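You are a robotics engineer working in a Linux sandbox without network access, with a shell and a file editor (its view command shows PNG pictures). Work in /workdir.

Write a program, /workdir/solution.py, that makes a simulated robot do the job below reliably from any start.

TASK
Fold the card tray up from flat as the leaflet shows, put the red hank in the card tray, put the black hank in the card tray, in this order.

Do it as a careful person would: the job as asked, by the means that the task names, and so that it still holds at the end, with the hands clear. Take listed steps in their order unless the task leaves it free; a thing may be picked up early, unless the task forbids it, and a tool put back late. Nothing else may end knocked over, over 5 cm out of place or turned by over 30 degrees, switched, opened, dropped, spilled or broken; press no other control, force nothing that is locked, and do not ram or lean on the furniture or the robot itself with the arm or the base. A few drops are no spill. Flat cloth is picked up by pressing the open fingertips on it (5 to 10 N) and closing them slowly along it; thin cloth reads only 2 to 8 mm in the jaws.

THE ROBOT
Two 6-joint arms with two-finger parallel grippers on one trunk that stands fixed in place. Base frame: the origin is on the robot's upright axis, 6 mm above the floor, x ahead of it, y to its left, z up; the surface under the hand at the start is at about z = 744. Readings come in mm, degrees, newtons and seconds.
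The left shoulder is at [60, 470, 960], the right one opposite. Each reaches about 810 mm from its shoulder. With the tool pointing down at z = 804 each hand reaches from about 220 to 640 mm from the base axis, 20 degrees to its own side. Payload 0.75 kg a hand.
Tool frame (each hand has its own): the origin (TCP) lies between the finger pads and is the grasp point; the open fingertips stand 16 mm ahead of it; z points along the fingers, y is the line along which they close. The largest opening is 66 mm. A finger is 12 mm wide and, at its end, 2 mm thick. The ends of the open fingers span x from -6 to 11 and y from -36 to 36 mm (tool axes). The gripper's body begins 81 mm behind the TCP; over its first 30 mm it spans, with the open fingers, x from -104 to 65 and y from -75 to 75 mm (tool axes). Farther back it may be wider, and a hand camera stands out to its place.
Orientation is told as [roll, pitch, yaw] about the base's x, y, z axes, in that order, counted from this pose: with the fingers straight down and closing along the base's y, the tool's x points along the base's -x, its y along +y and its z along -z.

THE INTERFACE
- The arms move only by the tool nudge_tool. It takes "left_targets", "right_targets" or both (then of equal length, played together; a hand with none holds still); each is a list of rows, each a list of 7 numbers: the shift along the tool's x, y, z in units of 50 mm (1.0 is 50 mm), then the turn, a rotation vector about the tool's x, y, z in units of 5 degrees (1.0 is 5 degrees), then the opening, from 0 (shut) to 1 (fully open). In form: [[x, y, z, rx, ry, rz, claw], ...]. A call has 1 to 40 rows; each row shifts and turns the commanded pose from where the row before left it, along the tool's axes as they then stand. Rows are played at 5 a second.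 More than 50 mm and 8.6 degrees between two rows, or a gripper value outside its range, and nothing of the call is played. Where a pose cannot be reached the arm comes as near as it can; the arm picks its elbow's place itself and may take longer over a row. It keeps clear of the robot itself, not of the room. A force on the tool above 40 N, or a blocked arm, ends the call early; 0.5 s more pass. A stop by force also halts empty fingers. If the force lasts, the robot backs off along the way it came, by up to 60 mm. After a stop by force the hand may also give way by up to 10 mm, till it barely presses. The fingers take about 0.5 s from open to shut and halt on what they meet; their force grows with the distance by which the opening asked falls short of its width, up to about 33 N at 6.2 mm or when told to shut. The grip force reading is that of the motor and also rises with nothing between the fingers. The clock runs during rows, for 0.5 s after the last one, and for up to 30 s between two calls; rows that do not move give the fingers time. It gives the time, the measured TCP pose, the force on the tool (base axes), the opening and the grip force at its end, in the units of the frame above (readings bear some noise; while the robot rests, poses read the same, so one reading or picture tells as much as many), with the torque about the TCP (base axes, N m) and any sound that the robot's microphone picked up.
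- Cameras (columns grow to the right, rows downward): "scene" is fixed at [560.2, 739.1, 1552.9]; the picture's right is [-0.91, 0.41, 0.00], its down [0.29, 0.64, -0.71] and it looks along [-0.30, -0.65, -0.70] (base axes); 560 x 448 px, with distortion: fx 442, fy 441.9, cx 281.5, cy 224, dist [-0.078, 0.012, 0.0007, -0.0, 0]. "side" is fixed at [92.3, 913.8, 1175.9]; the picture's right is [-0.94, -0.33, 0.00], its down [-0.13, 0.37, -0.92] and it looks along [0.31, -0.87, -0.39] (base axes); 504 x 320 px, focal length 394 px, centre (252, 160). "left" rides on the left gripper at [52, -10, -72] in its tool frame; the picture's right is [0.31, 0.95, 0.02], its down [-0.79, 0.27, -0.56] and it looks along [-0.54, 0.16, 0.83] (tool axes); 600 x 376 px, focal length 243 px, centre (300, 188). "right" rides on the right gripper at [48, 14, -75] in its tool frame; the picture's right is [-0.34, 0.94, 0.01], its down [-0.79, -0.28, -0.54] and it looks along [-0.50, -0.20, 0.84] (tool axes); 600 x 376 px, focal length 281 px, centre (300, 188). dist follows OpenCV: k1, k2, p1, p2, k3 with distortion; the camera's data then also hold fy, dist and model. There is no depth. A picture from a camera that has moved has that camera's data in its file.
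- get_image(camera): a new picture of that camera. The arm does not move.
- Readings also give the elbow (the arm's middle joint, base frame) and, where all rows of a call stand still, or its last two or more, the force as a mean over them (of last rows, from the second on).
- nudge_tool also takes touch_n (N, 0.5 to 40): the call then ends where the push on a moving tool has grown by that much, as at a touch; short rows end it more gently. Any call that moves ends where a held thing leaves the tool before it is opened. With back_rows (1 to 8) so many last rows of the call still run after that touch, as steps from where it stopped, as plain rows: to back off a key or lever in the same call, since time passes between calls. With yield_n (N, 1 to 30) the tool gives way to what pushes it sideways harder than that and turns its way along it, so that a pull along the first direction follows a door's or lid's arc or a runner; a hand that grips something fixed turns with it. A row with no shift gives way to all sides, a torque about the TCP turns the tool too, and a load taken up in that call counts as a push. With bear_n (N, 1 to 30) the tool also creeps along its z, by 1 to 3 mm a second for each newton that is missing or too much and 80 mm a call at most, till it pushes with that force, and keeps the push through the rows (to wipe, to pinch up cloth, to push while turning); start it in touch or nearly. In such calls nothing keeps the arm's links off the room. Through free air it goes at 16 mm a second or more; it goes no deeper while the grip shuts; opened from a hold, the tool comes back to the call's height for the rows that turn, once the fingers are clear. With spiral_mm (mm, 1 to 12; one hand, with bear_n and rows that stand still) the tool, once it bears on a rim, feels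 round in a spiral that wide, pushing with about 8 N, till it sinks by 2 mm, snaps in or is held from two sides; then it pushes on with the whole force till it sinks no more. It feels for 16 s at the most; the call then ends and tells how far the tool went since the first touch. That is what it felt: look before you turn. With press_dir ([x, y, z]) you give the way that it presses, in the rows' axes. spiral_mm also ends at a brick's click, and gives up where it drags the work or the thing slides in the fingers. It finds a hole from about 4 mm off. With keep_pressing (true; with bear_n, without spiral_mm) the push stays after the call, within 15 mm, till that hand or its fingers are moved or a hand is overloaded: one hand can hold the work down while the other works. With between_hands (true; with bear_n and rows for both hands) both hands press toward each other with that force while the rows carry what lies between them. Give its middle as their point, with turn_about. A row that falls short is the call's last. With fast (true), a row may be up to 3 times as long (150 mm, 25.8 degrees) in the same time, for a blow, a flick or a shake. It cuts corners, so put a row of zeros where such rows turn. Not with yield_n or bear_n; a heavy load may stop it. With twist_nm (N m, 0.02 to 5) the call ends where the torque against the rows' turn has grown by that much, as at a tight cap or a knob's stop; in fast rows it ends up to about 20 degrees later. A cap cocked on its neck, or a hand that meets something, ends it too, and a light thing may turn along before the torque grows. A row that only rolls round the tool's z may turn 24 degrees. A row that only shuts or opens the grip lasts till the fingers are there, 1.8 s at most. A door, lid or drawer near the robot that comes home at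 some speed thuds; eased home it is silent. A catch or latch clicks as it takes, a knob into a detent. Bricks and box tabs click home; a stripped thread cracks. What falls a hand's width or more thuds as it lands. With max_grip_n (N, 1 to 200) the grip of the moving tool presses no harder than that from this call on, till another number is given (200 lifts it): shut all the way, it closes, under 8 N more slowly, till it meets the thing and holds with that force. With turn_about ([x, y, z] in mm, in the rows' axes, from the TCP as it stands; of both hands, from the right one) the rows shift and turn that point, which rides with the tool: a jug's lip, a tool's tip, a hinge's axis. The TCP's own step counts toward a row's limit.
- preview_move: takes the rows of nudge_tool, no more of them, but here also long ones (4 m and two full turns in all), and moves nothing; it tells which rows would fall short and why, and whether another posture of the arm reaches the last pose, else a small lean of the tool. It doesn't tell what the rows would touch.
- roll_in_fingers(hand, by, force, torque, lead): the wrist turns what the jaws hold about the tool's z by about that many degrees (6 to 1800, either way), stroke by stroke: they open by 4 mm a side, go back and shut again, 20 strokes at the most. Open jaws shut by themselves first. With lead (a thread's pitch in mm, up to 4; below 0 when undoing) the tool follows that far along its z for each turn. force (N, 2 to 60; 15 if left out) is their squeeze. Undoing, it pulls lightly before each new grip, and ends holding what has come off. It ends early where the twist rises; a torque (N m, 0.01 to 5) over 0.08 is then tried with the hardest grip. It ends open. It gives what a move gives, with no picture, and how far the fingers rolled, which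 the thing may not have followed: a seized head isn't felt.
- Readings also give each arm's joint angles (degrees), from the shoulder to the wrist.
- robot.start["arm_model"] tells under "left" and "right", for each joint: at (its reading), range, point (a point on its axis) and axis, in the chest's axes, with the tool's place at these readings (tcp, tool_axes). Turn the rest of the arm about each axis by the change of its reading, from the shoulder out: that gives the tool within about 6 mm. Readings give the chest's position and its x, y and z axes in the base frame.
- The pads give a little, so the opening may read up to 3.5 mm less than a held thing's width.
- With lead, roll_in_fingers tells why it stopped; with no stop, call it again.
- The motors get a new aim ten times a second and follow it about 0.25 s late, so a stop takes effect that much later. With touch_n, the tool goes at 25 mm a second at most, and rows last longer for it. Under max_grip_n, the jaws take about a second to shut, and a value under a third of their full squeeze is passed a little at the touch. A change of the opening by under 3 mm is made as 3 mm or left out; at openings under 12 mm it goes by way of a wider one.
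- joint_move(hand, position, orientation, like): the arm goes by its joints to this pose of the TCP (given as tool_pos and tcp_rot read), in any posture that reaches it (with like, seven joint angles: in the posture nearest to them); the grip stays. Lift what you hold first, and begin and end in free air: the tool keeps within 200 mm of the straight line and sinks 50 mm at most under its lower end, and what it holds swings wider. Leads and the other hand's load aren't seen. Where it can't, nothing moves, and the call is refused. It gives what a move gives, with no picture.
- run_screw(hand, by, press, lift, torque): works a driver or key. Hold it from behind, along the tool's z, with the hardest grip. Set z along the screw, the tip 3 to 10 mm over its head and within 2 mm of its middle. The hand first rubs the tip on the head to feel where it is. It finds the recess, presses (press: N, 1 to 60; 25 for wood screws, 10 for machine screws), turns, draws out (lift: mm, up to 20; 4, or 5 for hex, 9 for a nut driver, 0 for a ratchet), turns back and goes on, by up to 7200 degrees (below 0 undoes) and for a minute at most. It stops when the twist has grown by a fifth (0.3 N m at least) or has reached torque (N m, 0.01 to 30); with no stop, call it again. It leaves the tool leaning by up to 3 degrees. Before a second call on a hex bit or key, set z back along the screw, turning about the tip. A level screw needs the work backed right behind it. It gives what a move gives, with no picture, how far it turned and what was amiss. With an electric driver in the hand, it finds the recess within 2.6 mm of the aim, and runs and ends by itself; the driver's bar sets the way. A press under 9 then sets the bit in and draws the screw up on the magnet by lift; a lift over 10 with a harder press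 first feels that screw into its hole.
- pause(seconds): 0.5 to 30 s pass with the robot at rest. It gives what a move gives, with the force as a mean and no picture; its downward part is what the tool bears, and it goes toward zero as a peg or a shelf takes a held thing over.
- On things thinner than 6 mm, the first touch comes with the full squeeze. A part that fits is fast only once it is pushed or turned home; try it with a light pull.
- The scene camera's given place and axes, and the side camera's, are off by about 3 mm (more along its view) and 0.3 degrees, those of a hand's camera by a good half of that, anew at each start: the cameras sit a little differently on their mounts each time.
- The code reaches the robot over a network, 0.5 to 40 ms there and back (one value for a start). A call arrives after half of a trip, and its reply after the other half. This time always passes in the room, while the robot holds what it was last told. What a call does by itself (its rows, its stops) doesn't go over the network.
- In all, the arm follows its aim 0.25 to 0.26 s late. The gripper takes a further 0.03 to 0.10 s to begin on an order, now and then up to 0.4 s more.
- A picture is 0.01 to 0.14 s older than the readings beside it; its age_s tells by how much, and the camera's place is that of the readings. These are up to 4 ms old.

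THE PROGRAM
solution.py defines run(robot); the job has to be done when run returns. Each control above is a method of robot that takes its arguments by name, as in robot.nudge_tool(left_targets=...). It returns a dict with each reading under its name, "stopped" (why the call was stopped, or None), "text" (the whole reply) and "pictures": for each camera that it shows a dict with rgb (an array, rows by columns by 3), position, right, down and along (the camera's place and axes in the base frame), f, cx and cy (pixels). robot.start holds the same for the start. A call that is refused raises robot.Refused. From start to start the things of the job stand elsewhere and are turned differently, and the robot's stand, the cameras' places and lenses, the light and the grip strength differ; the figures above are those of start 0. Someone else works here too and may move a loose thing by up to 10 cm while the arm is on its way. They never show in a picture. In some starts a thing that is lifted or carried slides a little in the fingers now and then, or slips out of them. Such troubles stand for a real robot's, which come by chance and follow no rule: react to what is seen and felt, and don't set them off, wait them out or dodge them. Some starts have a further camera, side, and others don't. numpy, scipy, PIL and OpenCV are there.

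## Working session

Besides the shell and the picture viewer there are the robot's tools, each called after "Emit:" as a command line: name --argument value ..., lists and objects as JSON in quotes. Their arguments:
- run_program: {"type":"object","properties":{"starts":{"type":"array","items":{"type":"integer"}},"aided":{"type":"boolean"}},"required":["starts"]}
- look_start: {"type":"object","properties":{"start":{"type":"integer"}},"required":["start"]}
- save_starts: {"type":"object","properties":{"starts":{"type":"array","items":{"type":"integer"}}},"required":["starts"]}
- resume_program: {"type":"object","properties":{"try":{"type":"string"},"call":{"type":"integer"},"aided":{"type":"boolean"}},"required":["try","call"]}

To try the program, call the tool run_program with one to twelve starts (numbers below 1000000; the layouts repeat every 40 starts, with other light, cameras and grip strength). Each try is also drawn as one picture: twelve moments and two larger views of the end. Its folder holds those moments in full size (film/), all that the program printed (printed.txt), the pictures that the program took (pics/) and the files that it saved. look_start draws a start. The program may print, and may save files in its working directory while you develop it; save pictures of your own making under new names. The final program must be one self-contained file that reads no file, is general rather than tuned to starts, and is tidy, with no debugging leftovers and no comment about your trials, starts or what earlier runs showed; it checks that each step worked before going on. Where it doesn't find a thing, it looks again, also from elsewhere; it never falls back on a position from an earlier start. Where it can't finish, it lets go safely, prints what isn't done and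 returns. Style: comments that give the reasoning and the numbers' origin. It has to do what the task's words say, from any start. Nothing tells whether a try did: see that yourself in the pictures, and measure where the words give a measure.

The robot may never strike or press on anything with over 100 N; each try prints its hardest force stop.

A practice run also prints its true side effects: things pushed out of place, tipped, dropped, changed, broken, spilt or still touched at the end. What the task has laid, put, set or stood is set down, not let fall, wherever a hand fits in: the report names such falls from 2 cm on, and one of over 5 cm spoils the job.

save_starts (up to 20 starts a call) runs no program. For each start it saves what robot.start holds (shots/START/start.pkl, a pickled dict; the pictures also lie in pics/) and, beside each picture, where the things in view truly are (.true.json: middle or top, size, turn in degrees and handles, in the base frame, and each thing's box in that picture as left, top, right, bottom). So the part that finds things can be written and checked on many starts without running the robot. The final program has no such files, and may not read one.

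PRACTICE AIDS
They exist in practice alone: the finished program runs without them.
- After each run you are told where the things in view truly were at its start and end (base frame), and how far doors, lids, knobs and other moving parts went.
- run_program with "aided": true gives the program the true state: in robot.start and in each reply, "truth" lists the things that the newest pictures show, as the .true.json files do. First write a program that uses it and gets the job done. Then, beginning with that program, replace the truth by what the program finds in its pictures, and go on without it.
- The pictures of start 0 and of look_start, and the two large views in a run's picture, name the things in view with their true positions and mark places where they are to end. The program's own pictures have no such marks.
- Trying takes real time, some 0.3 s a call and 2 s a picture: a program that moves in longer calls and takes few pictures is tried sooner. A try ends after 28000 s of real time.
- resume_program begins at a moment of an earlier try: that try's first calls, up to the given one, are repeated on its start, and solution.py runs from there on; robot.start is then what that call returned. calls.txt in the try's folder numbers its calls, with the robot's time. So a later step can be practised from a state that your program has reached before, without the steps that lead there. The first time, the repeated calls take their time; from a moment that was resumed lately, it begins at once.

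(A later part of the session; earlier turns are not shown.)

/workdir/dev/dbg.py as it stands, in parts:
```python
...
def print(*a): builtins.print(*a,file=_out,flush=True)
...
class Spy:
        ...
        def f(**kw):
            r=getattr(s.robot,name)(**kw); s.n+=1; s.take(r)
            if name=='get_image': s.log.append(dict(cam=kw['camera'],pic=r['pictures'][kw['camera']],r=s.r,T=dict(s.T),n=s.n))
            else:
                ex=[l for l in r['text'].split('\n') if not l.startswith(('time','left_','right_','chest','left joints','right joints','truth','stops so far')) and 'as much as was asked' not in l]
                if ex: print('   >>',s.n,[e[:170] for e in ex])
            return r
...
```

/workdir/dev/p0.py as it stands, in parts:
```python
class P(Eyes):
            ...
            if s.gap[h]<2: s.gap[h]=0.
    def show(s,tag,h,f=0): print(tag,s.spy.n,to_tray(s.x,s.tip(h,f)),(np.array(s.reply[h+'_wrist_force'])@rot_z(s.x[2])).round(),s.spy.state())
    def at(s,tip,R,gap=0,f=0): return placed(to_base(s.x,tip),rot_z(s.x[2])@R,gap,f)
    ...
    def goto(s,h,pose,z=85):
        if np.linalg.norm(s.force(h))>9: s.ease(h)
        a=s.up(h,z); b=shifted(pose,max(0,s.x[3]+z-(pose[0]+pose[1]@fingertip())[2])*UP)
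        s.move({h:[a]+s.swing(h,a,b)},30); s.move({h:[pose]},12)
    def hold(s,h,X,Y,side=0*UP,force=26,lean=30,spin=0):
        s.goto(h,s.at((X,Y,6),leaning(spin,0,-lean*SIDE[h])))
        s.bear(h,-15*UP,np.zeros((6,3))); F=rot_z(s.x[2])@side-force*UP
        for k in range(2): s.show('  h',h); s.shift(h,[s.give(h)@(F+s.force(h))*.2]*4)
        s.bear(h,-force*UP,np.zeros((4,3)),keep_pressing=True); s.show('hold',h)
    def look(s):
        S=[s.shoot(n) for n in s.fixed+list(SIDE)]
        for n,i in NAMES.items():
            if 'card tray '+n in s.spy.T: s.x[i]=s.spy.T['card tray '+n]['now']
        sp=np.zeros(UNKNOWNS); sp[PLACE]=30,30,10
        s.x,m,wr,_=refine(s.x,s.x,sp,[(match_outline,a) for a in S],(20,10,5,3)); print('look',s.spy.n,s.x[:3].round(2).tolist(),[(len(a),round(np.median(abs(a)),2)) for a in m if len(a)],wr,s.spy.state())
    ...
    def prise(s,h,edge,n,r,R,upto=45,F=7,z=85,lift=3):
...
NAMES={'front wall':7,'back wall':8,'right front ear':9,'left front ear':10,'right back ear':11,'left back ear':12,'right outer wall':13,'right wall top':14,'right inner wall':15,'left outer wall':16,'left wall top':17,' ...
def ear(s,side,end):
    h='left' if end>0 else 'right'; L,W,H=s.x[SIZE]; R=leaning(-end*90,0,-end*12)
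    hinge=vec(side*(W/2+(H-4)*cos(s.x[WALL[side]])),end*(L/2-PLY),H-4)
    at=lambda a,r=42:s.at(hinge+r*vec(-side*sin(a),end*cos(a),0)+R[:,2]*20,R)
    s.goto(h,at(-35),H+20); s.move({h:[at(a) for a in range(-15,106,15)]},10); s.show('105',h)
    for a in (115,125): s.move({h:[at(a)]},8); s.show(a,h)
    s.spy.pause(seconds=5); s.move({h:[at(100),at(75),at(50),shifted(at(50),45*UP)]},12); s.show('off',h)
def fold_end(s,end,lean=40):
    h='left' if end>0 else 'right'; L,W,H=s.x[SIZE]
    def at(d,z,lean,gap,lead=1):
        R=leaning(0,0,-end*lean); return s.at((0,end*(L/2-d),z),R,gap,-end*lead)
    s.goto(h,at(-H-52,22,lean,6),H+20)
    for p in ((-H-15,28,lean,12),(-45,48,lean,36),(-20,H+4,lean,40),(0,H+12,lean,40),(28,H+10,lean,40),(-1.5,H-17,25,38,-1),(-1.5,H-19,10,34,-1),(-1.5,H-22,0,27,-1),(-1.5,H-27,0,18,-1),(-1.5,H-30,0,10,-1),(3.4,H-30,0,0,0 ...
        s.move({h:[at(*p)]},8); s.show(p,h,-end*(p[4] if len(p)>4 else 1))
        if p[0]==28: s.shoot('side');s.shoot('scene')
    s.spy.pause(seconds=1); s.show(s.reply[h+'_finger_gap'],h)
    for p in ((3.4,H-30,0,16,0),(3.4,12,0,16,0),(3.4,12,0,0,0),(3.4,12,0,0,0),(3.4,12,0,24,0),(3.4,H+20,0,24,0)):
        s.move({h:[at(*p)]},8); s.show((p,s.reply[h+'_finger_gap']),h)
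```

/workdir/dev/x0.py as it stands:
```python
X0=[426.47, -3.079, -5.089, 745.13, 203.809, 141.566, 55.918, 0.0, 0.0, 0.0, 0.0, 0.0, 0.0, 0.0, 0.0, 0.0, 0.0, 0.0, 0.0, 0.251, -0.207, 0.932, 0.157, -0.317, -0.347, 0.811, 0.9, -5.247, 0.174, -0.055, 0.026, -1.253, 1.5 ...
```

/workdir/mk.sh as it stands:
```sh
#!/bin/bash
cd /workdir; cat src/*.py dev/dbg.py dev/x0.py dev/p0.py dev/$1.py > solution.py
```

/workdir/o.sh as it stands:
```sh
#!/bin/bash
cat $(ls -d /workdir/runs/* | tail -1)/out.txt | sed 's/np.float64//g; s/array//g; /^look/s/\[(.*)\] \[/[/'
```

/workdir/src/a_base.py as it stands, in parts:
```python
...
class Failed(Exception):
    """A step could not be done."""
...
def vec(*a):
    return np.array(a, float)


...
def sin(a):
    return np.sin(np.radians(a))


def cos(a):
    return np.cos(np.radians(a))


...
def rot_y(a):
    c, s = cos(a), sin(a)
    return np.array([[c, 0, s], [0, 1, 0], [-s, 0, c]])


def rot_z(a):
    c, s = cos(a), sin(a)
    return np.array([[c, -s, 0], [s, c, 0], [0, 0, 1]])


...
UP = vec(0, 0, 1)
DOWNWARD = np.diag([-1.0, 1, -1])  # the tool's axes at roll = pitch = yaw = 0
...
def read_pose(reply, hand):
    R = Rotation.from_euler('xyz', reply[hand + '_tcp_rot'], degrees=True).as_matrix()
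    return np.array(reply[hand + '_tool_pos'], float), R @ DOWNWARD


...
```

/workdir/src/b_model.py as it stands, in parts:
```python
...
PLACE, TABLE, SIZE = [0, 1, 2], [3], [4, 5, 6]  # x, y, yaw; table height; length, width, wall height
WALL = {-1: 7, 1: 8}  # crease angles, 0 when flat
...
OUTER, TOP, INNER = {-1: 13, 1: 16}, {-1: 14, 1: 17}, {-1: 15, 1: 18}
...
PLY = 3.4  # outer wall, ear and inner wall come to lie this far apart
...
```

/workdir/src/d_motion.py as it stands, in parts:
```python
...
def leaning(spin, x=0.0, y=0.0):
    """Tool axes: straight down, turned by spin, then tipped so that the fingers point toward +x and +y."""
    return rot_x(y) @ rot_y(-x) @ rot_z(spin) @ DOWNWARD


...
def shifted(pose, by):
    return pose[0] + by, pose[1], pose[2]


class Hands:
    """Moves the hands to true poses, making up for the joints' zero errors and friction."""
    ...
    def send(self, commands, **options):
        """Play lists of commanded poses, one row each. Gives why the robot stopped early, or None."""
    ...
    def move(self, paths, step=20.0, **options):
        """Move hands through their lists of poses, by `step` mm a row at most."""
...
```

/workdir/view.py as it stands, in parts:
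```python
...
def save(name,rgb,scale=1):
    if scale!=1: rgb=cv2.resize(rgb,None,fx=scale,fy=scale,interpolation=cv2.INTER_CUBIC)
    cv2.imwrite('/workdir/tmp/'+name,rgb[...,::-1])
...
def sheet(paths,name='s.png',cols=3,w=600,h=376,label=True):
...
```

View /workdir/runs/030_start0/film.png

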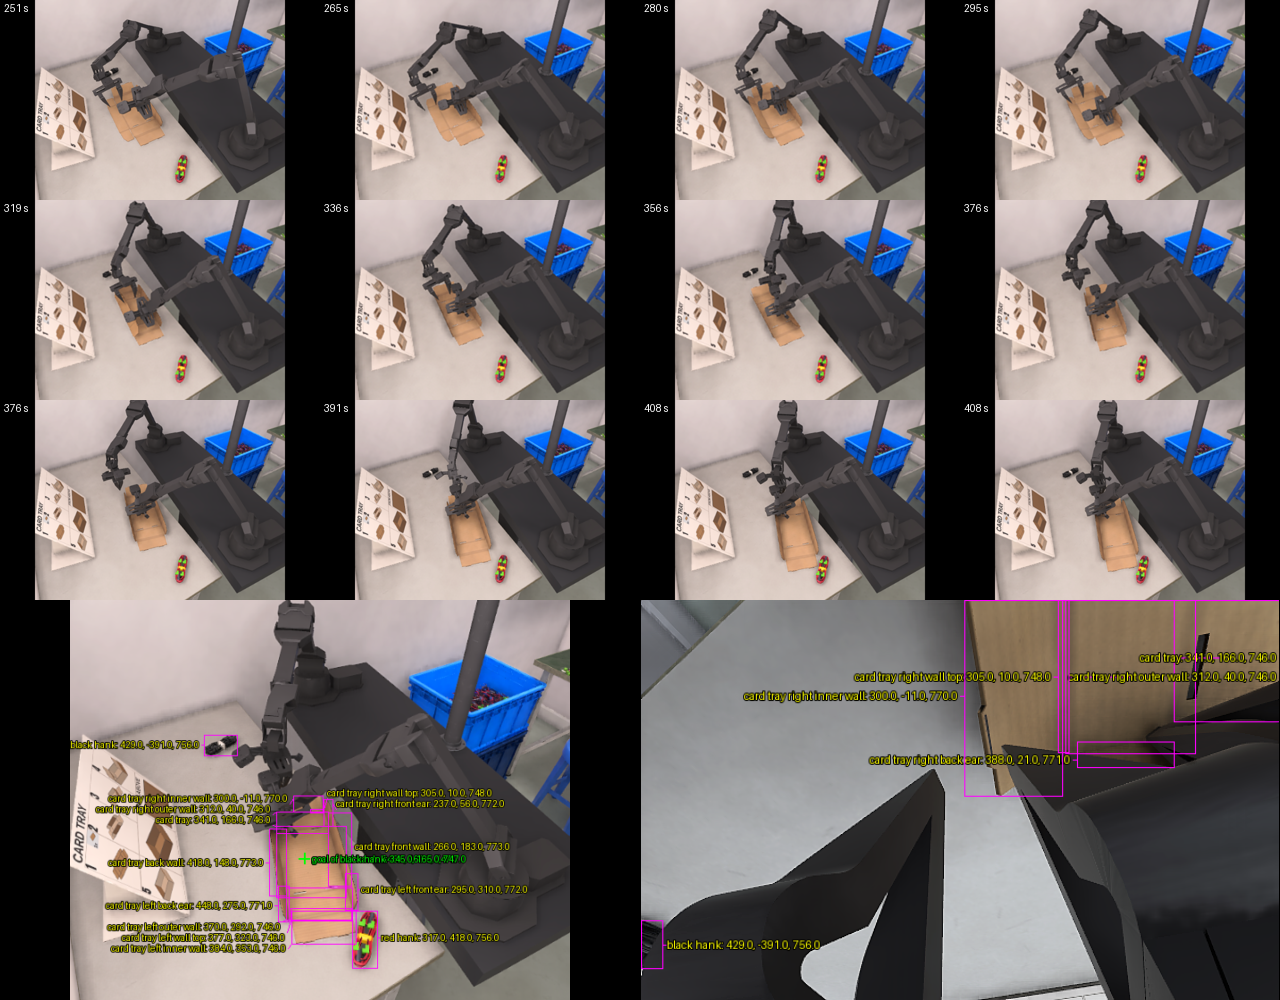

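```bash
cd /workdir && sed -n 208,222p runs/030_start0/calls.txt | cut -c1-250; ls runs/030_start0/film runs/030_start0/pics; python -c "
from view import *
sheet(['runs/029_start0/pics/'+f for f in sorted(__import__('os').listdir('runs/029_start0/pics')) if f.endswith('png')][-4:],cols=2)"
```

```text
208 326.8 s get_image
209 332.3 s nudge_tool
210 334.2 s nudge_tool
211 335.9 s nudge_tool
212 337.2 s nudge_tool
213 338.5 s nudge_tool
214 339.9 s nudge_tool
215 342.2 s nudge_tool
216 343.7 s nudge_tool
217 348.0 s nudge_tool
218 349.3 s nudge_tool
219 350.6 s nudge_tool
220 356.1 s pause
221 358.6 s nudge_tool
222 360.9 s nudge_tool
runs/030_start0/film:
00_251s.png
01_265s.png
02_280s.png
03_295s.png
04_319s.png
05_336s.png
06_356s.png
07_376s.png
08_376s.png
09_391s.png
10_408s.png
11_408s.png

runs/030_start0/pics:
248_right.json
248_right.png
272_scene.json
272_scene.png
273_side.json
273_side.png
274_left.json
274_left.png
275_right.json
275_right.png
283_side.json
283_side.png
284_scene.json
284_scene.png
298_scene.json
298_scene.png
299_side.json
299_side.png
300_left.json
300_left.png
301_right.json
301_right.png
```

View /workdir/tmp/s.png

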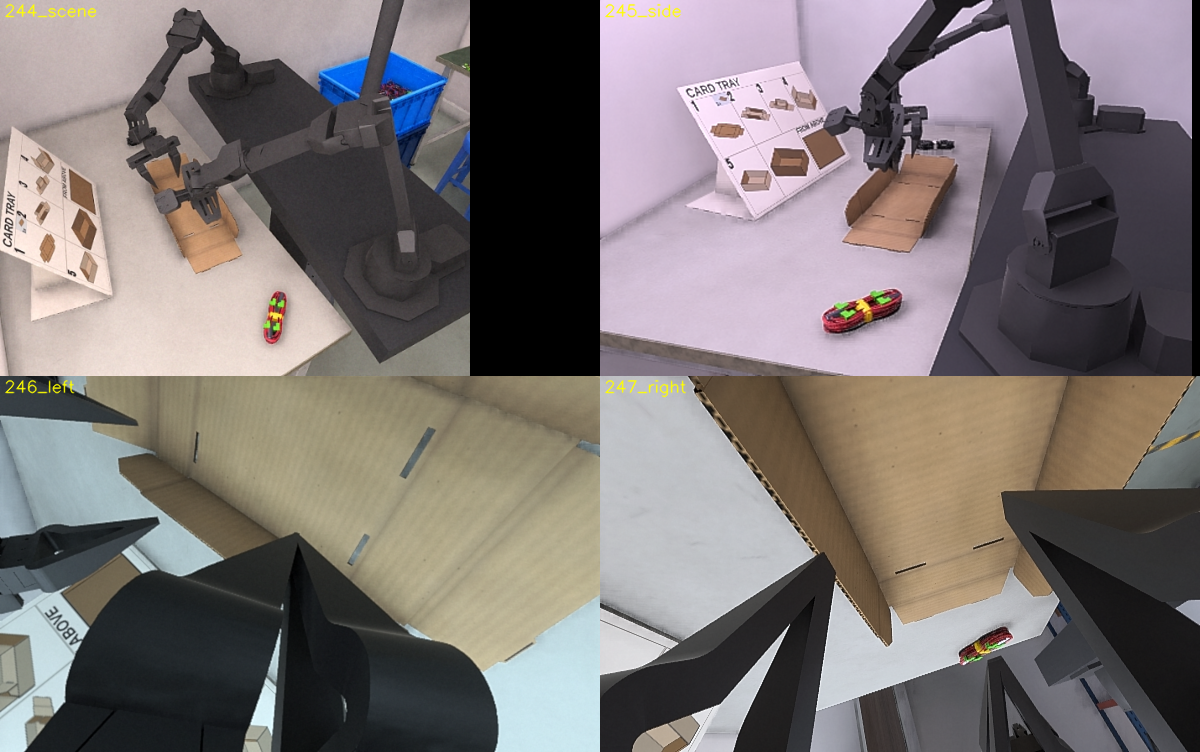

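```bash
cd /workdir
python - <<'E'
s=open('dev/p0.py').read()
a=s.index("def ear("); b=s.index("def fold_end")
s=s[:a]+'''def ear(s,side,end):
    h='left' if end>0 else 'right'; L,W,H=s.x[SIZE]; tilt=rot_y(side*(90-s.x[WALL[side]]-3))
    def at(a,gap,z=14):
        R=tilt@rot_z(side*end*(a-90))@DOWNWARD
        return s.at(vec(side*W/2,end*(L/2-PLY),0)+tilt@vec(-side*sin(a)*42,end*cos(a)*42,z),R,gap)
    s.goto(h,at(0,30),H+20); s.move({h:[at(0,8)]+[at(a,8) for a in range(15,46,15)]},10); s.show('45',h)
    s.move({h:[at(a,8) for a in range(60,121,15)]},10); s.show('120',h)
    for a in (135,145): s.move({h:[at(a,8)]},8); s.show(a,h)
    s.spy.pause(seconds=5); s.move({h:[at(120,8),at(100,8),at(85,14),at(85,30),at(85,30,H+25)]},12); s.show('off',h)
'''+s[b:]
s=s.replace("    def show(","""    def send(s,c,**k):
        r=Hands.send(s,c,**k)
        if r and 'force on the tool passed' in r: raise Failed(r)
        return r
    def show(""")
open('dev/p0.py','w').write(s)
E
cat > dev/x7.py <<'E'
def go(spy):
    e=P(spy,X0); L,W,H=e.x[SIZE]; h='right'; e.x[:19]=[384.636, 5.996, 2.307, 745.13, 203.809, 141.566, 55.918, 79.1, 79.3, -1.4, -0.7, -1.4, -1.3, 0.0, 37.2, 5.3, 0.0, 0.1, -0.0]
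    e.goto(h,e.at((80,-140,85),leaning(90),30))
    e.hold('left',-15,35,force=18,lean=25)
    ear(e,1,-1); ear(e,-1,-1); e.look()
    if min(e.x[9],e.x[11])>60: fold_end(e,-1); e.look()
    print(np.round(e.x,3).tolist()[:19])
E
bash mk.sh x7
```

```text
(no output)
```

Emit:
resume_program --try "029_start0" --call 208 --aided true

```text
start 0: the program ran to its end; ended at 391 s after 28 calls; force stops 0; side effects: lead tray right front ear is still touched; picture: runs/031_start0/film.png
truly, at the start (base frame, mm): card tray middle [456.0, -8.0, 746.0], turned -98.0 degrees; red hank middle [319.0, 414.0, 756.0], turned -129.0 degrees; card tray inside top [460.0, -9.0, 747.0], turned -98.0 degrees; black hank middle [429.0, -391.0, 756.0], turned -161.0 degrees; card tray left front ear middle [376.0, 134.0, 746.0], turned to 0.0 degrees (shut 90.0, open 0.0); card tray left inner wall middle [482.0, 181.0, 746.0], turned to 0.0 degrees (shut 90.0, open 0.0); card tray left wall top middle [478.0, 151.0, 746.0], turned to 0.0 degrees (shut 90.0, open 0.0); card tray left outer wall middle [473.0, 120.0, 746.0], turned to 0.0 degrees (shut 90.0, open 0.0); card tray front wall middle [357.0, 5.0, 746.0], turned to 0.0 degrees (shut 90.0, open 0.0); card tray right front ear middle [340.0, -124.0, 746.0], turned to 0.0 degrees (shut 90.0, open 0.0); card tray left back ear middle [571.0, 108.0, 746.0], turned to 0.0 degrees (shut 90.0, open 0.0); card tray right outer wall middle [438.0, -137.0, 746.0], turned to 0.0 degrees (shut 90.0, open 0.0); card tray right wall top middle [434.0, -168.0, 746.0], turned to 0.0 degrees (shut 90.0, open 0.0); card tray right inner wall middle [430.0, -198.0, 746.0], turned to 0.0 degrees (shut 90.0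, open 0.0); card tray back wall middle [555.0, -22.0, 746.0], turned to 0.0 degrees (shut 90.0, open 0.0); card tray right back ear middle [536.0, -151.0, 746.0], turned to 0.0 degrees (shut 90.0, open 0.0)
truly, at the end (base frame, mm): card tray middle [538.0, -16.0, 752.0], turned 172.0 degrees; red hank middle [319.0, 414.0, 756.0], turned -129.0 degrees; card tray inside top [537.0, -20.0, 754.0], turned 172.0 degrees; black hank middle [429.0, -391.0, 756.0], turned -161.0 degrees; card tray right front ear middle [420.0, 90.0, 767.0], turned to -2.9 degrees (shut 90.0, open 0.0); card tray right wall top middle [379.0, 7.0, 748.0], turned to 29.2 degrees (shut 90.0, open 0.0); card tray right outer wall middle [410.0, 3.0, 747.0], turned to 1.5 degrees (shut 90.0, open 0.0); card tray right inner wall middle [353.0, 11.0, 764.0], turned to 4.2 degrees (shut 90.0, open 0.0); card tray right back ear middle [396.0, -74.0, 772.0], turned to 1.4 degrees (shut 90.0, open 0.0); card tray front wall middle [549.0, 71.0, 775.0], turned to 55.7 degrees (shut 90.0, open 0.0); card tray back wall middle [525.0, -94.0, 780.0], turned to 74.7 degrees (shut 90.0, open 0.0); card tray left front ear middle [678.0, 52.0, 780.0], turned to -0.6 degrees (shut 90.0, open 0.0); card tray left outer wall middle [666.0, -34.0, 759.0], turned to 1.9 degrees (shut 90.0, open 0.0); card tray left back ear middle [655.0, -111.0, 785.0], turned to 1.4 degrees (shut 90.0, open 0.0); card tray left wall top middle [696.0, -38.0, 763.0], turned to 18.3 degrees (shut 90.0, open 0.0); card tray left inner wall middle [724.0, -42.0, 776.0], turned to 2.9 degrees (shut 90.0, open 0.0)
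truly, parts that move: card tray left front ear turns from 90 (shut) to 0 (open) degrees: 0 at the start, -1.2 to 0 on the way, -0.6 at the end; card tray left inner wall turns from 90 (shut) to 0 (open) degrees: 0 at the start, -0.1 to 11.1 on the way, 2.9 at the end; card tray left wall top turns from 90 (shut) to 0 (open) degrees: 0 at the start, 0 to 33.5 on the way, 18.3 at the end; card tray left outer wall turns from 90 (shut) to 0 (open) degrees: 0 at the start, 0 to 1.9 on the way, 1.9 at the end; card tray front wall turns from 90 (shut) to 0 (open) degrees: 0 at the start, 0 to 79.1 on the way, 55.7 at the end; card tray right front ear turns from 90 (shut) to 0 (open) degrees: 0 at the start, -3.5 to 0 on the way, -2.9 at the end; card tray left back ear turns from 90 (shut) to 0 (open) degrees: 0 at the start, -1.3 to 1.6 on the way, 1.4 at the end; card tray right outer wall turns from 90 (shut) to 0 (open) degrees: 0 at the start, -0.4 to 2.1 on the way, 1.5 at the end
```

```bash
cd /workdir && bash o.sh
```

```text
  h 5 [-15.8  37.7   2. ] [-1.  3. 15.] F79 B79 Rt37 Ri5 | 385,4,746 y2 t0
  h 6 [-15.8  37.8   2. ] [ 1. -0. 18.] F79 B79 Rt37 Ri5 | 385,4,746 y2 t0
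hold 8 [-15.8  37.8   2. ] [-1. -2. 17.] F79 B79 Rt37 Ri5 | 385,4,746 y2 t0
45 11 [  56.1 -147.1   13. ] [ 7. -4.  1.] F79 B79 rb2 Rt37 Ri5 | 378,2,746 y-3 t0
   >> 12 ['stopped in row 4 (right hand): the arm was blocked; the commanded pose is now the measured one']
120 12 [  54.4 -145.9   17.1] [ 1. -1.  0.] F79 B78 rb2 Rt37 Ri5 | 378,2,747 y-3 t1
   >> 13 ['stopped in row 8 (right hand): the arm was blocked; the commanded pose is now the measured one']
135 13 [  47.2 -128.    15.5] [ 2.  3. -0.] F63 B81 rb2 Rt37 Ri5 | 425,33,747 y-24 t0
   >> 14 ['stopped in row 19 (right hand): the arm was blocked; the commanded pose is now the measured one']
145 14 [ 23.  -56.8  15.1] [ 1.  4. -0.] F63 B91 rf-4 Lo2 Lt34 Li11 Rt36 Ri5 | 551,10,747 y86 t1
off 16 [  47.1 -113.1   92.1] [ 0.  0. -2.] F50 B67 lb2 rf-3 Lo2 Lt17 Li2 Rt30 Ri5 | 540,-22,757 y83 t4
45 19 [ -43.5 -127.5   18.4] [-3. -2.  0.] F50 B67 lb2 rf-3 Lo2 Lt17 Li2 Rt30 Ri5 | 540,-22,757 y83 t4
120 20 [-35.8 -78.1  19. ] [-2. -2.  1.] F52 B80 rb2 Lo2 Lt17 Li2 Ro2 Rt30 Ri5 | 539,-19,754 y82 t4
135 21 [-43.2 -67.7  17.3] [-3. -4.  1.] F55 B80 rf-2 rb2 Lo2 Lt17 Li2 Ro2 Rt30 Ri5 | 536,-18,752 y81 t3
145 22 [-47.5 -64.2  17.1] [-1. -2. -0.] F56 B79 rf-2 Lo2 Lt17 Li2 Ro2 Rt29 Ri4 | 532,-21,749 y79 t2
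off 24 [ -42.6 -103.2   85.2] [-0.  1. -3.] F56 B75 rf-3 Lo2 Lt18 Li3 Rt29 Ri4 | 538,-16,752 y82 t3
look 28 [384.64, 6.0, 2.31] [] [166, 189, 14, 47] F56 B75 rf-3 Lo2 Lt18 Li3 Rt29 Ri4 | 538,-16,752 y82 t3
[384.636, 5.996, 2.307, 745.13, 203.809, 141.566, 55.918, 55.7, 74.7, -2.9, -0.6, 1.4, 1.4, 1.5, 29.2, 4.2, 1.9, 18.3, 2.9]
```

```bash
cd /workdir
cat >> dev/p0.py <<'E'
def ear_push(s,side,end):
    h='left' if end>0 else 'right'; L,W,H=s.x[SIZE]; R=leaning(0,0,-end*12)
    hinge=vec(side*(W/2+(H-4)*cos(s.x[WALL[side]])),end*(L/2-PLY),H-4)
    at=lambda a,r=45:s.at(hinge+r*vec(-side*sin(a),end*cos(a),0)+R[:,2]*24,R)
    s.goto(h,at(-35),H+20)
    for a in range(-15,106,30): s.move({h:[at(a-15),at(a)]},10); s.show(a,h)
    for a in (115,125): s.move({h:[at(a)]},8); s.show(a,h)
    s.spy.pause(seconds=5); s.move({h:[at(100),at(75),at(50),shifted(at(50),45*UP)]},12); s.show('off',h)
E
cat > dev/x7.py <<'E'
def go(spy):
    e=P(spy,X0); L,W,H=e.x[SIZE]; h='left'; e.x[:19]=[384.636, 5.996, 2.307, 745.13, 203.809, 141.566, 55.918, 79.1, 79.3, -1.4, -0.7, -1.4, -1.3, 0.0, 37.2, 5.3, 0.0, 0.1, -0.0]
    e.goto(h,e.at((0,160,100),leaning(0),0))
    e.hold('right',-15,-35,force=18,lean=25)
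    ear(e,1,1); ear_push(e,-1,1); e.look()
    if min(e.x[10],e.x[12])>60:
        e.prise(h,vec(0,L/2+2*H+PLY,0),vec(0,1,0),H+PLY,leaning(0,0,-12),upto=55,F=5,lift=2); e.look()
        if e.x[17]>20: fold_end(e,1); e.look()
    print(np.round(e.x,3).tolist()[:19])
E
bash mk.sh x7
```

```text
(no output)
```

Emit:
resume_program --try "029_start0" --call 208 --aided true

```text
start 0: the program ran to its end; ended at 389 s after 31 calls; force stops 0; side effects: lead tray is still touched; lead tray front is still touched; picture: runs/032_start0/film.png
truly, at the start (base frame, mm): card tray middle [456.0, -8.0, 746.0], turned -98.0 degrees; red hank middle [319.0, 414.0, 756.0], turned -129.0 degrees; card tray inside top [460.0, -9.0, 747.0], turned -98.0 degrees; black hank middle [429.0, -391.0, 756.0], turned -161.0 degrees; card tray left front ear middle [376.0, 134.0, 746.0], turned to 0.0 degrees (shut 90.0, open 0.0); card tray left inner wall middle [482.0, 181.0, 746.0], turned to 0.0 degrees (shut 90.0, open 0.0); card tray left wall top middle [478.0, 151.0, 746.0], turned to 0.0 degrees (shut 90.0, open 0.0); card tray left outer wall middle [473.0, 120.0, 746.0], turned to 0.0 degrees (shut 90.0, open 0.0); card tray front wall middle [357.0, 5.0, 746.0], turned to 0.0 degrees (shut 90.0, open 0.0); card tray right front ear middle [340.0, -124.0, 746.0], turned to 0.0 degrees (shut 90.0, open 0.0); card tray left back ear middle [571.0, 108.0, 746.0], turned to 0.0 degrees (shut 90.0, open 0.0); card tray right outer wall middle [438.0, -137.0, 746.0], turned to 0.0 degrees (shut 90.0, open 0.0); card tray right wall top middle [434.0, -168.0, 746.0], turned to 0.0 degrees (shut 90.0, open 0.0); card tray right inner wall middle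 [430.0, -198.0, 746.0], turned to 0.0 degrees (shut 90.0, open 0.0); card tray back wall middle [555.0, -22.0, 746.0], turned to 0.0 degrees (shut 90.0, open 0.0); card tray right back ear middle [536.0, -151.0, 746.0], turned to 0.0 degrees (shut 90.0, open 0.0)
truly, at the end (base frame, mm): card tray middle [394.0, 0.0, 746.0], turned -93.0 degrees; red hank middle [319.0, 414.0, 756.0], turned -129.0 degrees; card tray inside top [398.0, 0.0, 747.0], turned -93.0 degrees; black hank middle [429.0, -391.0, 756.0], turned -161.0 degrees; card tray front wall middle [341.0, 2.0, 766.0], turned to 133.6 degrees (shut 90.0, open 0.0); card tray left front ear middle [346.0, 133.0, 765.0], turned to -0.0 degrees (shut 90.0, open 0.0); card tray right outer wall middle [388.0, -130.0, 746.0], turned to -0.0 degrees (shut 90.0, open 0.0); card tray back wall middle [474.0, -4.0, 773.0], turned to 73.3 degrees (shut 90.0, open 0.0); card tray right front ear middle [333.0, -128.0, 767.0], turned to -4.6 degrees (shut 90.0, open 0.0); card tray left outer wall middle [399.0, 129.0, 746.0], turned to 0.0 degrees (shut 90.0, open 0.0); card tray left wall top middle [401.0, 160.0, 746.0], turned to -0.0 degrees (shut 90.0, open 0.0); card tray right wall top middle [387.0, -160.0, 748.0], turned to 37.1 degrees (shut 90.0, open 0.0); card tray left back ear middle [447.0, 101.0, 780.0], turned to 80.4 degrees (shut 90.0, open 0.0); card tray left inner wall middle [402.0, 191.0, 746.0], turned to 1.1 degrees (shut 90.0, open 0.0); card tray right back ear middle [468.0, -134.0, 771.0], turned to -1.3 degrees (shut 90.0, open 0.0); card tray right inner wall middle [386.0, -183.0, 768.0], turned to 5.3 degrees (shut 90.0, open 0.0)
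truly, parts that move: card tray left front ear turns from 90 (shut) to 0 (open) degrees: 0 at the start, -11 to 14.8 on the way, -0 at the end; card tray left inner wall turns from 90 (shut) to 0 (open) degrees: 0 at the start, 0 to 1.1 on the way, 1.1 at the end; card tray left wall top turns from 90 (shut) to 0 (open) degrees: 0 at the start, 0 to 3.5 on the way, -0 at the end; card tray left outer wall turns from 90 (shut) to 0 (open) degrees: 0 at the start, -4.7 to 0 on the way, 0 at the end; card tray front wall turns from 90 (shut) to 0 (open) degrees: 0 at the start, 0 to 140.2 on the way, 133.6 at the end; card tray right front ear turns from 90 (shut) to 0 (open) degrees: 0 at the start, -11 to 0 on the way, -4.6 at the end; card tray left back ear turns from 90 (shut) to 0 (open) degrees: 0 at the start, -1.3 to 138.5 on the way, 80.4 at the end; card tray right outer wall turns from 90 (shut) to 0 (open) degrees: 0 at the start, 0 to 1 on the way, -0 at the end
```

```bash
cd /workdir && bash o.sh
```

```text
  h 5 [-12.2 -32.4   2.1] [-1. -4. 16.] F79 B79 Rt37 Ri5 | 385,4,746 y2 t0
  h 6 [-12.1 -32.4   2.2] [ 1.  1. 18.] F79 B79 Rt37 Ri5 | 385,4,746 y2 t0
hold 8 [-12.1 -32.4   2.2] [-0.  0. 18.] F79 B79 Rt37 Ri5 | 385,4,746 y2 t0
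45 11 [ 45.1 131.   15.4] [ 5. -4. -2.] F79 B79 lb39 Rt37 Ri5 | 385,4,746 y2 t0
120 12 [36.5 76.6 20.5] [-3.  4.  2.] F79 B74 lb116 Rt37 Ri5 | 386,4,746 y2 t0
135 13 [41.9 68.4 19.1] [-4.  5.  1.] F79 B73 lb129 Rt37 Ri5 | 386,4,746 y2 t0
145 14 [46.9 63.5 17. ] [-5.  5.  0.] F79 B73 lb138 Rt37 Ri5 | 386,4,746 y2 t0
off 16 [ 41.1 101.7  83.3] [ 0. -2. -1.] F79 B73 lb80 Rt37 Ri5 | 386,4,746 y2 t0
-15 19 [-93.4 135.3  29.7] [-3.  2.  1.] F79 B73 lf3 lb80 Rt37 Ri5 | 386,4,746 y2 t0
15 20 [-71.9 136.7  26.4] [-3.  3.  1.] F97 B73 lf15 lb80 Rt37 Ri5 | 386,4,746 y2 t0
45 21 [-61.2 125.2  26.4] [-11.   8.   6.] F112 B73 lf15 lb80 rf-2 Lo-5 Lt4 Rt37 Ri5 | 386,4,748 y2 t1
75 22 [-34.2  98.3  32.1] [-5.  2.  5.] F133 B73 lb80 rf-5 Rt37 Ri5 | 394,0,746 y-3 t0
105 23 [-30.9  93.6  28.2] [-10.  13.  10.] F140 B73 lf-11 lb80 rf-11 Rt37 Ri5 | 394,0,746 y-3 t0
115 24 [-34.3  73.1  28.2] [-4.  6.  6.] F139 B73 lf-11 lb80 rf-11 Rt37 Ri5 | 394,0,746 y-3 t0
125 25 [-44.1  65.4  28.3] [ 2. -3. -2.] F134 B73 lb80 rf-5 Rt37 Ri5 | 394,0,746 y-3 t0
off 27 [-47.4 121.7  74.7] [-0.  0. -3.] F134 B73 lb80 rf-5 Rt37 Ri5 | 394,0,746 y-3 t0
look 31 [391.93, 1.36, -2.36] [0, 3, 0, 7] F134 B73 lb80 rf-5 Rt37 Ri5 | 394,0,746 y-3 t0
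[391.934, 1.365, -2.364, 745.13, 203.809, 141.566, 55.918, 133.6, 73.3, -4.6, -0.0, -1.3, 80.4, -0.0, 37.1, 5.3, 0.0, -0.0, 1.1]
```

```bash
cd /workdir && python - <<'E'
s=open('dev/p0.py').read()
s=s.replace("; tilt=rot_y(side*(90-s.x[WALL[side]]-3))\n    def at(a,gap,z=14):\n","\n    def at(a,gap,z=14):\n        tilt=rot_y(side*np.interp(a,(0,45,120),(8,6,0)))\n")
s=s.replace("at(a,8) for a in range(60","at(a,6) for a in range(60").replace("[at(a,8)]},8)","[at(a,6)]},8)").replace("at(120,8),at(100,8)","at(120,6),at(100,6)").replace("[at(0,8)]+[at(a,8)","[at(0,6)]+[at(a,6)")
open('dev/p0.py','w').write(s)
E
sed -i 's/ear_push(e,-1,1)/ear(e,-1,1)/' dev/x7.py; bash mk.sh x7
```

```text
(no output)
```

Emit:
resume_program --try "029_start0" --call 208 --aided true

```text
start 0: the program ran to its end; ended at 373 s after 18 calls; force stops 1, the hardest at 59 N; side effects: lead tray is still touched; picture: runs/033_start0/film.png
truly, at the start (base frame, mm): card tray middle [456.0, -8.0, 746.0], turned -98.0 degrees; red hank middle [319.0, 414.0, 756.0], turned -129.0 degrees; card tray inside top [460.0, -9.0, 747.0], turned -98.0 degrees; black hank middle [429.0, -391.0, 756.0], turned -161.0 degrees; card tray left front ear middle [376.0, 134.0, 746.0], turned to 0.0 degrees (shut 90.0, open 0.0); card tray left inner wall middle [482.0, 181.0, 746.0], turned to 0.0 degrees (shut 90.0, open 0.0); card tray left wall top middle [478.0, 151.0, 746.0], turned to 0.0 degrees (shut 90.0, open 0.0); card tray left outer wall middle [473.0, 120.0, 746.0], turned to 0.0 degrees (shut 90.0, open 0.0); card tray front wall middle [357.0, 5.0, 746.0], turned to 0.0 degrees (shut 90.0, open 0.0); card tray right front ear middle [340.0, -124.0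, 746.0], turned to 0.0 degrees (shut 90.0, open 0.0); card tray left back ear middle [571.0, 108.0, 746.0], turned to 0.0 degrees (shut 90.0, open 0.0); card tray right outer wall middle [438.0, -137.0, 746.0], turned to 0.0 degrees (shut 90.0, open 0.0); card tray right wall top middle [434.0, -168.0, 746.0], turned to 0.0 degrees (shut 90.0, open 0.0); card tray right inner wall middle [430.0, -198.0, 746.0], turned to 0.0 degrees (shut 90.0, open 0.0); card tray back wall middle [555.0, -22.0, 746.0], turned to 0.0 degrees (shut 90.0, open 0.0); card tray right back ear middle [536.0, -151.0, 746.0], turned to 0.0 degrees (shut 90.0, open 0.0)
truly, at the end (base frame, mm): card tray middle [382.0, 7.0, 746.0], turned -86.0 degrees; red hank middle [319.0, 414.0, 756.0], turned -129.0 degrees; card tray inside top [386.0, 7.0, 747.0], turned -86.0 degrees; black hank middle [429.0, -391.0, 756.0], turned -161.0 degrees; card tray left front ear middle [298.0, 132.0, 772.0], turned to 0.5 degrees (shut 90.0, open 0.0); card tray front wall middle [306.0, 2.0, 774.0], turned to 81.2 degrees (shut 90.0, open 0.0); card tray right outer wall middle [391.0, -123.0, 746.0], turned to 0.0 degrees (shut 90.0, open 0.0); card tray left outer wall middle [373.0, 136.0, 746.0], turned to 0.0 degrees (shut 90.0, open 0.0); card tray left wall top middle [371.0, 167.0, 746.0], turned to 0.1 degrees (shut 90.0, open 0.0); card tray back wall middle [462.0, 12.0, 772.0], turned to 72.2 degrees (shut 90.0, open 0.0); card tray left inner wall middle [369.0, 198.0, 746.0], turned to -0.0 degrees (shut 90.0, open 0.0); card tray right front ear middle [315.0, -129.0, 772.0], turned to -1.4 degrees (shut 90.0, open 0.0); card tray right wall top middle [393.0, -153.0, 748.0], turned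 to 37.2 degrees (shut 90.0, open 0.0); card tray left back ear middle [425.0, 114.0, 781.0], turned to 79.8 degrees (shut 90.0, open 0.0); card tray right back ear middle [472.0, -118.0, 771.0], turned to -1.4 degrees (shut 90.0, open 0.0); card tray right inner wall middle [395.0, -176.0, 769.0], turned to 5.3 degrees (shut 90.0, open 0.0)
truly, parts that move: card tray left front ear turns from 90 (shut) to 0 (open) degrees: 0 at the start, -0.7 to 0.5 on the way, 0.5 at the end; card tray left inner wall turns from 90 (shut) to 0 (open) degrees: 0 at the start, 0 to 0 on the way, -0 at the end; card tray left wall top turns from 90 (shut) to 0 (open) degrees: 0 at the start, 0 to 0.1 on the way, 0.1 at the end; card tray left outer wall turns from 90 (shut) to 0 (open) degrees: 0 at the start, 0 to 0 on the way, 0 at the end; card tray front wall turns from 90 (shut) to 0 (open) degrees: 0 at the start, 0 to 81.2 on the way, 81.2 at the end; card tray right front ear turns from 90 (shut) to 0 (open) degrees: 0 at the start, -1.4 to 0 on the way, -1.4 at the end; card tray left back ear turns from 90 (shut) to 0 (open) degrees: 0 at the start, -1.3 to 137 on the way, 79.8 at the end; card tray right outer wall turns from 90 (shut) to 0 (open) degrees: 0 at the start, 0 to 0 on the way, 0 at the end
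```

```bash
cd /workdir && bash o.sh
```

```text
  h 5 [-13.2 -32.6   2.1] [-1. -2. 15.] F79 B79 Rt37 Ri5 | 385,4,746 y2 t0
  h 6 [-13.1 -32.6   2.2] [ 1.  1. 17.] F79 B79 Rt37 Ri5 | 385,4,746 y2 t0
hold 8 [-13.1 -32.6   2.2] [-0. -0. 17.] F79 B79 Rt37 Ri5 | 385,4,746 y2 t0
45 11 [ 46.  131.8  15.5] [ 4. -2. -2.] F79 B80 lb39 Rt37 Ri5 | 385,5,746 y2 t0
120 12 [33.4 75.6 15.6] [-1.  2.  1.] F79 B77 lb117 Rt37 Ri5 | 386,5,746 y2 t0
135 13 [38.4 66.5 14.7] [-3.  2.  1.] F79 B77 lb129 Rt37 Ri5 | 386,5,746 y2 t0
145 14 [41.3 60.9 13.4] [-3.  2.  0.] F79 B78 lb137 Rt37 Ri5 | 386,5,746 y2 t0
   >> 16 ['stopped in row 3 (left hand): the held thing left the tool; the commanded pose is now the measured one']
off 16 [38.1 72.7  9.6] [-1.  1.  1.] F79 B80 lb124 Rt37 Ri5 | 386,5,746 y2 t0
   >> 18 ['stopped in row 6 (left hand): the force on the tool passed its limit at 59 N (the readings are from after the stop); the commanded pose is now the measured one']
Traceback (most recent call last):
  File "solution.py", line 618, in run
    try: go(spy)
         ~~^^^^^
  File "solution.py", line 716, in go
    ear(e,1,1); ear(e,-1,1); e.look()
                ~~~^^^^^^^^
  File "solution.py", line 689, in ear
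    s.goto(h,at(0,30),H+20); s.move({h:[at(0,6)]+[at(a,6) for a in range(15,46,15)]},10); s.show('45',h)
    ~~~~~~^^^^^^^^^^^^^^^^^
  File "solution.py", line 640, in goto
    s.move({h:[a]+s.swing(h,a,b)},30); s.move({h:[pose]},12)
                                       ~~~~~~^^^^^^^^^^^^^^^
  File "solution.py", line 494, in move
    stopped = self.send(commands, **options)
  File "solution.py", line 630, in send
    if r and 'force on the tool passed' in r: raise Failed(r)
                                              ^^^^^^^^^^^^^^^
<run_path>.Failed: stopped in row 6 (left hand): the force on the tool passed its limit at 59 N (the readings are from after the stop); the commanded pose is now the measured one
```

```bash
cd /workdir && python -c "
from view import *
im=cv2.imread('runs/033_start0/film.png')[400:,:,::-1]; save('s.png',im)"
```

```text
(no output)
```

View /workdir/tmp/s.png

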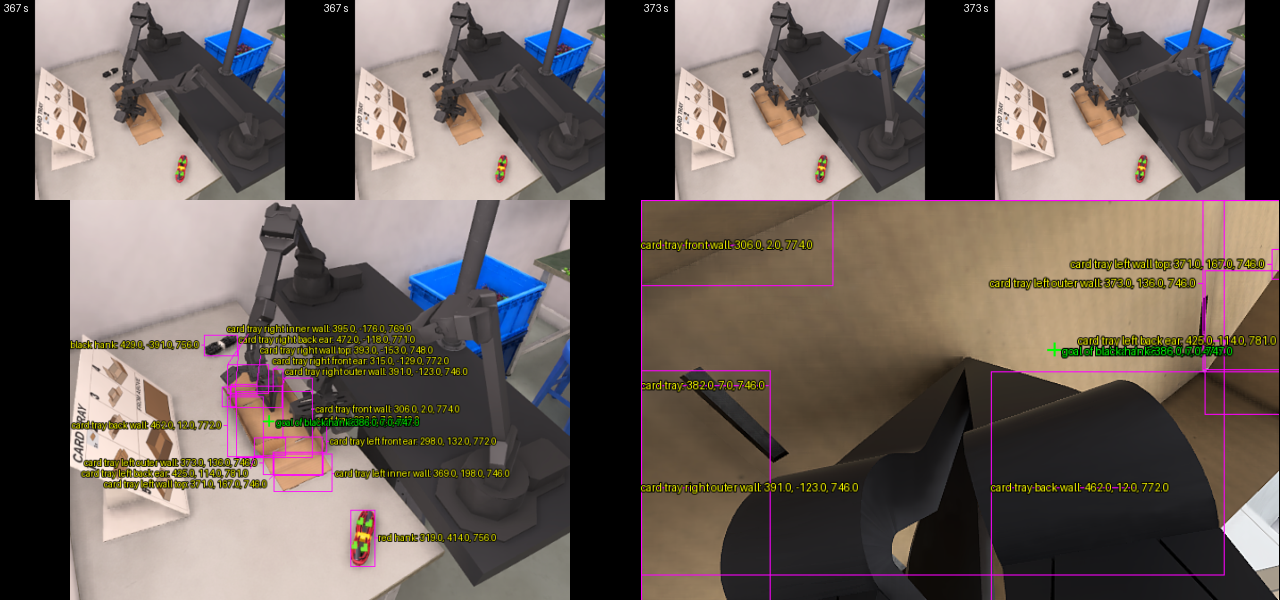

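```bash
cd /workdir
python - <<'E'
s=open('dev/p0.py').read()
s=s.replace("s.goto(h,at(0,30),H+20); s.move({h:[at(0,6)]","s.goto(h,at(0,44,H+15),H+20); s.move({h:[at(0,44,H-10),at(0,20),at(0,6)]")
s=s.replace("    def show(","""    def move(s,paths,step=20,**k):
        for i in range(3):
            r=Hands.move(s,paths,step,**k)
            if not(r and 'held thing' in r): break
            for h in paths: s.command[h]=read_pose(s.reply,h)
        return r
    def show(""")
s=s.replace("at(120,6),at(100,6),at(85,14),at(85,30)","at(135,14),at(120,18),at(100,24),at(85,30)")
open('dev/p0.py','w').write(s)
E
bash mk.sh x7
```

```text
(no output)
```

Emit:
resume_program --try "029_start0" --call 208 --aided true

```text
start 0: the program ran to its end; ended at 425 s after 48 calls; force stops 0; side effects: lead tray is still touched; picture: runs/034_start0/film.png
truly, at the start (base frame, mm): card tray middle [456.0, -8.0, 746.0], turned -98.0 degrees; red hank middle [319.0, 414.0, 756.0], turned -129.0 degrees; card tray inside top [460.0, -9.0, 747.0], turned -98.0 degrees; black hank middle [429.0, -391.0, 756.0], turned -161.0 degrees; card tray left front ear middle [376.0, 134.0, 746.0], turned to 0.0 degrees (shut 90.0, open 0.0); card tray left inner wall middle [482.0, 181.0, 746.0], turned to 0.0 degrees (shut 90.0, open 0.0); card tray left wall top middle [478.0, 151.0, 746.0], turned to 0.0 degrees (shut 90.0, open 0.0); card tray left outer wall middle [473.0, 120.0, 746.0], turned to 0.0 degrees (shut 90.0, open 0.0); card tray front wall middle [357.0, 5.0, 746.0], turned to 0.0 degrees (shut 90.0, open 0.0); card tray right front ear middle [340.0, -124.0, 746.0], turned to 0.0 degrees (shut 90.0, open 0.0); card tray left back ear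 middle [571.0, 108.0, 746.0], turned to 0.0 degrees (shut 90.0, open 0.0); card tray right outer wall middle [438.0, -137.0, 746.0], turned to 0.0 degrees (shut 90.0, open 0.0); card tray right wall top middle [434.0, -168.0, 746.0], turned to 0.0 degrees (shut 90.0, open 0.0); card tray right inner wall middle [430.0, -198.0, 746.0], turned to 0.0 degrees (shut 90.0, open 0.0); card tray back wall middle [555.0, -22.0, 746.0], turned to 0.0 degrees (shut 90.0, open 0.0); card tray right back ear middle [536.0, -151.0, 746.0], turned to 0.0 degrees (shut 90.0, open 0.0)
truly, at the end (base frame, mm): card tray middle [388.0, 0.0, 746.0], turned -91.0 degrees; red hank middle [319.0, 414.0, 756.0], turned -129.0 degrees; card tray inside top [392.0, 0.0, 747.0], turned -91.0 degrees; black hank middle [429.0, -391.0, 756.0], turned -161.0 degrees; card tray front wall middle [310.0, 2.0, 773.0], turned to 77.2 degrees (shut 90.0, open 0.0); card tray left front ear middle [343.0, 107.0, 779.0], turned to 76.0 degrees (shut 90.0, open 0.0); card tray left back ear middle [437.0, 103.0, 779.0], turned to 80.0 degrees (shut 90.0, open 0.0); card tray left wall top middle [391.0, 161.0, 746.0], turned to -1.3 degrees (shut 90.0, open 0.0); card tray left outer wall middle [391.0, 130.0, 746.0], turned to 0.1 degrees (shut 90.0, open 0.0); card tray right outer wall middle [385.0, -130.0, 746.0], turned to 0.2 degrees (shut 90.0, open 0.0); card tray left inner wall middle [392.0, 192.0, 746.0], turned to 2.0 degrees (shut 90.0, open 0.0); card tray back wall middle [466.0, -2.0, 773.0], turned to 77.5 degrees (shut 90.0, open 0.0); card tray right front ear middle [307.0, -129.0, 772.0], turned to -1.3 degrees (shut 90.0, open 0.0); card tray right wall top middle [385.0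, -160.0, 748.0], turned to 37.1 degrees (shut 90.0, open 0.0); card tray right back ear middle [464.0, -132.0, 772.0], turned to -1.3 degrees (shut 90.0, open 0.0); card tray right inner wall middle [384.0, -183.0, 769.0], turned to 5.3 degrees (shut 90.0, open 0.0)
truly, parts that move: card tray left front ear turns from 90 (shut) to 0 (open) degrees: 0 at the start, -0.7 to 132.3 on the way, 76 at the end; card tray left inner wall turns from 90 (shut) to 0 (open) degrees: 0 at the start, 0 to 15 on the way, 2 at the end; card tray left wall top turns from 90 (shut) to 0 (open) degrees: 0 at the start, -1.3 to 13.7 on the way, -1.3 at the end; card tray left outer wall turns from 90 (shut) to 0 (open) degrees: 0 at the start, 0 to 2.4 on the way, 0.1 at the end; card tray front wall turns from 90 (shut) to 0 (open) degrees: 0 at the start, 0 to 82.5 on the way, 77.2 at the end; card tray right front ear turns from 90 (shut) to 0 (open) degrees: 0 at the start, -1.4 to 0 on the way, -1.3 at the end; card tray left back ear turns from 90 (shut) to 0 (open) degrees: 0 at the start, -1.3 to 138 on the way, 80 at the end; card tray right outer wall turns from 90 (shut) to 0 (open) degrees: 0 at the start, 0 to 0.2 on the way, 0.2 at the end
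```

```bash
cd /workdir && bash o.sh | sed 's/Rt37 Ri5//'
```

```text
  h 5 [-14.3 -33.9   2.1] [-3. -5. 15.] F79 B79  | 385,4,746 y2 t0
  h 6 [-14.1 -34.1   2.2] [ 2.  1. 19.] F79 B79  | 385,4,746 y2 t0
hold 8 [-14.2 -34.1   2.2] [-2. -0. 18.] F79 B79  | 385,4,746 y2 t0
45 11 [ 46.1 131.3  17.8] [ 5. -4. -2.] F79 B81 lb39  | 385,4,746 y2 t0
120 12 [34.  76.4 16.8] [-3.  5.  1.] F79 B78 lb116  | 386,4,746 y2 t0
135 13 [39.4 67.  14. ] [-3.  5.  2.] F79 B79 lb131  | 386,4,746 y2 t0
145 14 [42.7 61.9 13. ] [-3.  3.  0.] F79 B80 lb138  | 386,4,746 y2 t0
off 16 [ 35.2 103.9  82.8] [ 1.  1. -2.] F79 B78 lb80  | 386,4,746 y2 t0
45 19 [-44.6 126.5  17.3] [-3.  5.  2.] F82 B78 lf43 lb80  | 386,4,746 y2 t0
120 20 [-30.2  80.7  14.5] [-2.  4.  2.] F82 B78 lf110 lb80  | 386,4,746 y2 t0
135 21 [-42.3  68.   13.5] [-3.  4.  1.] F79 B78 lf131 lb80  | 386,4,746 y2 t0
145 22 [-40.   68.6  13.2] [ 2.  2. -2.] F81 B78 lf132 lb80  | 386,5,746 y0 t0
off 24 [-38.2  96.7  83.3] [ 0. -0. -2.] F77 B78 lf76 lb80  | 386,5,746 y0 t0
look 28 [383.93, 6.39, 0.63] [0, 0, 1, 0] F77 B78 lf76 lb80  | 386,5,746 y0 t0
down 31 [  4.8 217.4  -0.3] [-1.  4.  1.] F77 B78 lf76 lb80  | 386,5,746 y0 t0
touch 32 [  4.9 217.1  -0.3] [-0.  6.  2.] F77 B78 lf76 lb80  | 386,5,746 y0 t0
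load 33 [  4.6 216.8  -0.1] [1. 5. 3.] F77 B78 lf76 lb80  | 386,5,746 y0 t0
press 34 [  4.6 216.9  -0.1] [-2.  8.  3.] F77 B78 lf76 lb80  | 386,5,746 y0 t0
('up', 0, 1, (58.9)) 35 [  4.9 216.7   0.9] [-2.  8.  1.] F77 B78 lf76 lb80  | 386,5,746 y0 t0
('up', 8, 3, (58.8)) 36 [  4.8 216.6   2.6] [ 1.  4. -2.] F77 B78 lf76 lb80  | 386,5,746 y0 t0
('up', 16, 5, (59.1)) 37 [  4.6 216.7   5.2] [ 1.  6. -4.] F77 B78 lf76 lb80 Lo2  | 386,5,746 y0 t0
('up', 24, 9, (59.1)) 38 [  4.7 216.2   9.1] [-1.  9. -2.] F77 B78 lf76 lb80 Lo2 Lt2 Li2  | 386,5,746 y0 t0
('up', 32, 13, (59.3)) 39 [  4.8 215.5  13.6] [-3. 11. -1.] F77 B78 lf76 lb80 Lo2 Lt5 Li4  | 386,5,746 y0 t0
('up', 40, 18, (58.0)) 40 [  6.5 213.1  17.7] [-2. 12. -2.] F77 B78 lf76 lb80 Lt9 Li9  | 386,4,746 y0 t0
('up', 48, 24, (56.5)) 41 [  9.1 209.6  22.6] [-3. 14.  1.] F77 B78 lf76 lb80 Lt12 Li12  | 387,3,746 y0 t0
('up', 56, 30, (54.2)) 42 [ 12.2 204.6  27.4] [-4. 16.  3.] F77 B78 lf76 lb80 Lt14 Li15  | 388,1,746 y-1 t0
('up', 64, 75, (37.8)) 43 [  0.4 167.9  36.4] [-1.  1.  0.] F77 B78 lf76 lb80 Li2  | 388,0,746 y-1 t0
free 44 [  3.1 169.9  60.4] [ 1. -1. -2.] F77 B78 lf76 lb80 Li2  | 388,0,746 y-1 t0
look 48 [386.76, 1.4, -1.0] [9, 0, 1, 0] F77 B78 lf76 lb80 Li2  | 388,0,746 y-1 t0
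[386.762, 1.398, -0.995, 745.13, 203.809, 141.566, 55.918, 77.2, 77.5, -1.3, 76.0, -1.3, 80.0, 0.2, 37.1, 5.3, 0.1, -1.3, 2.0]
```

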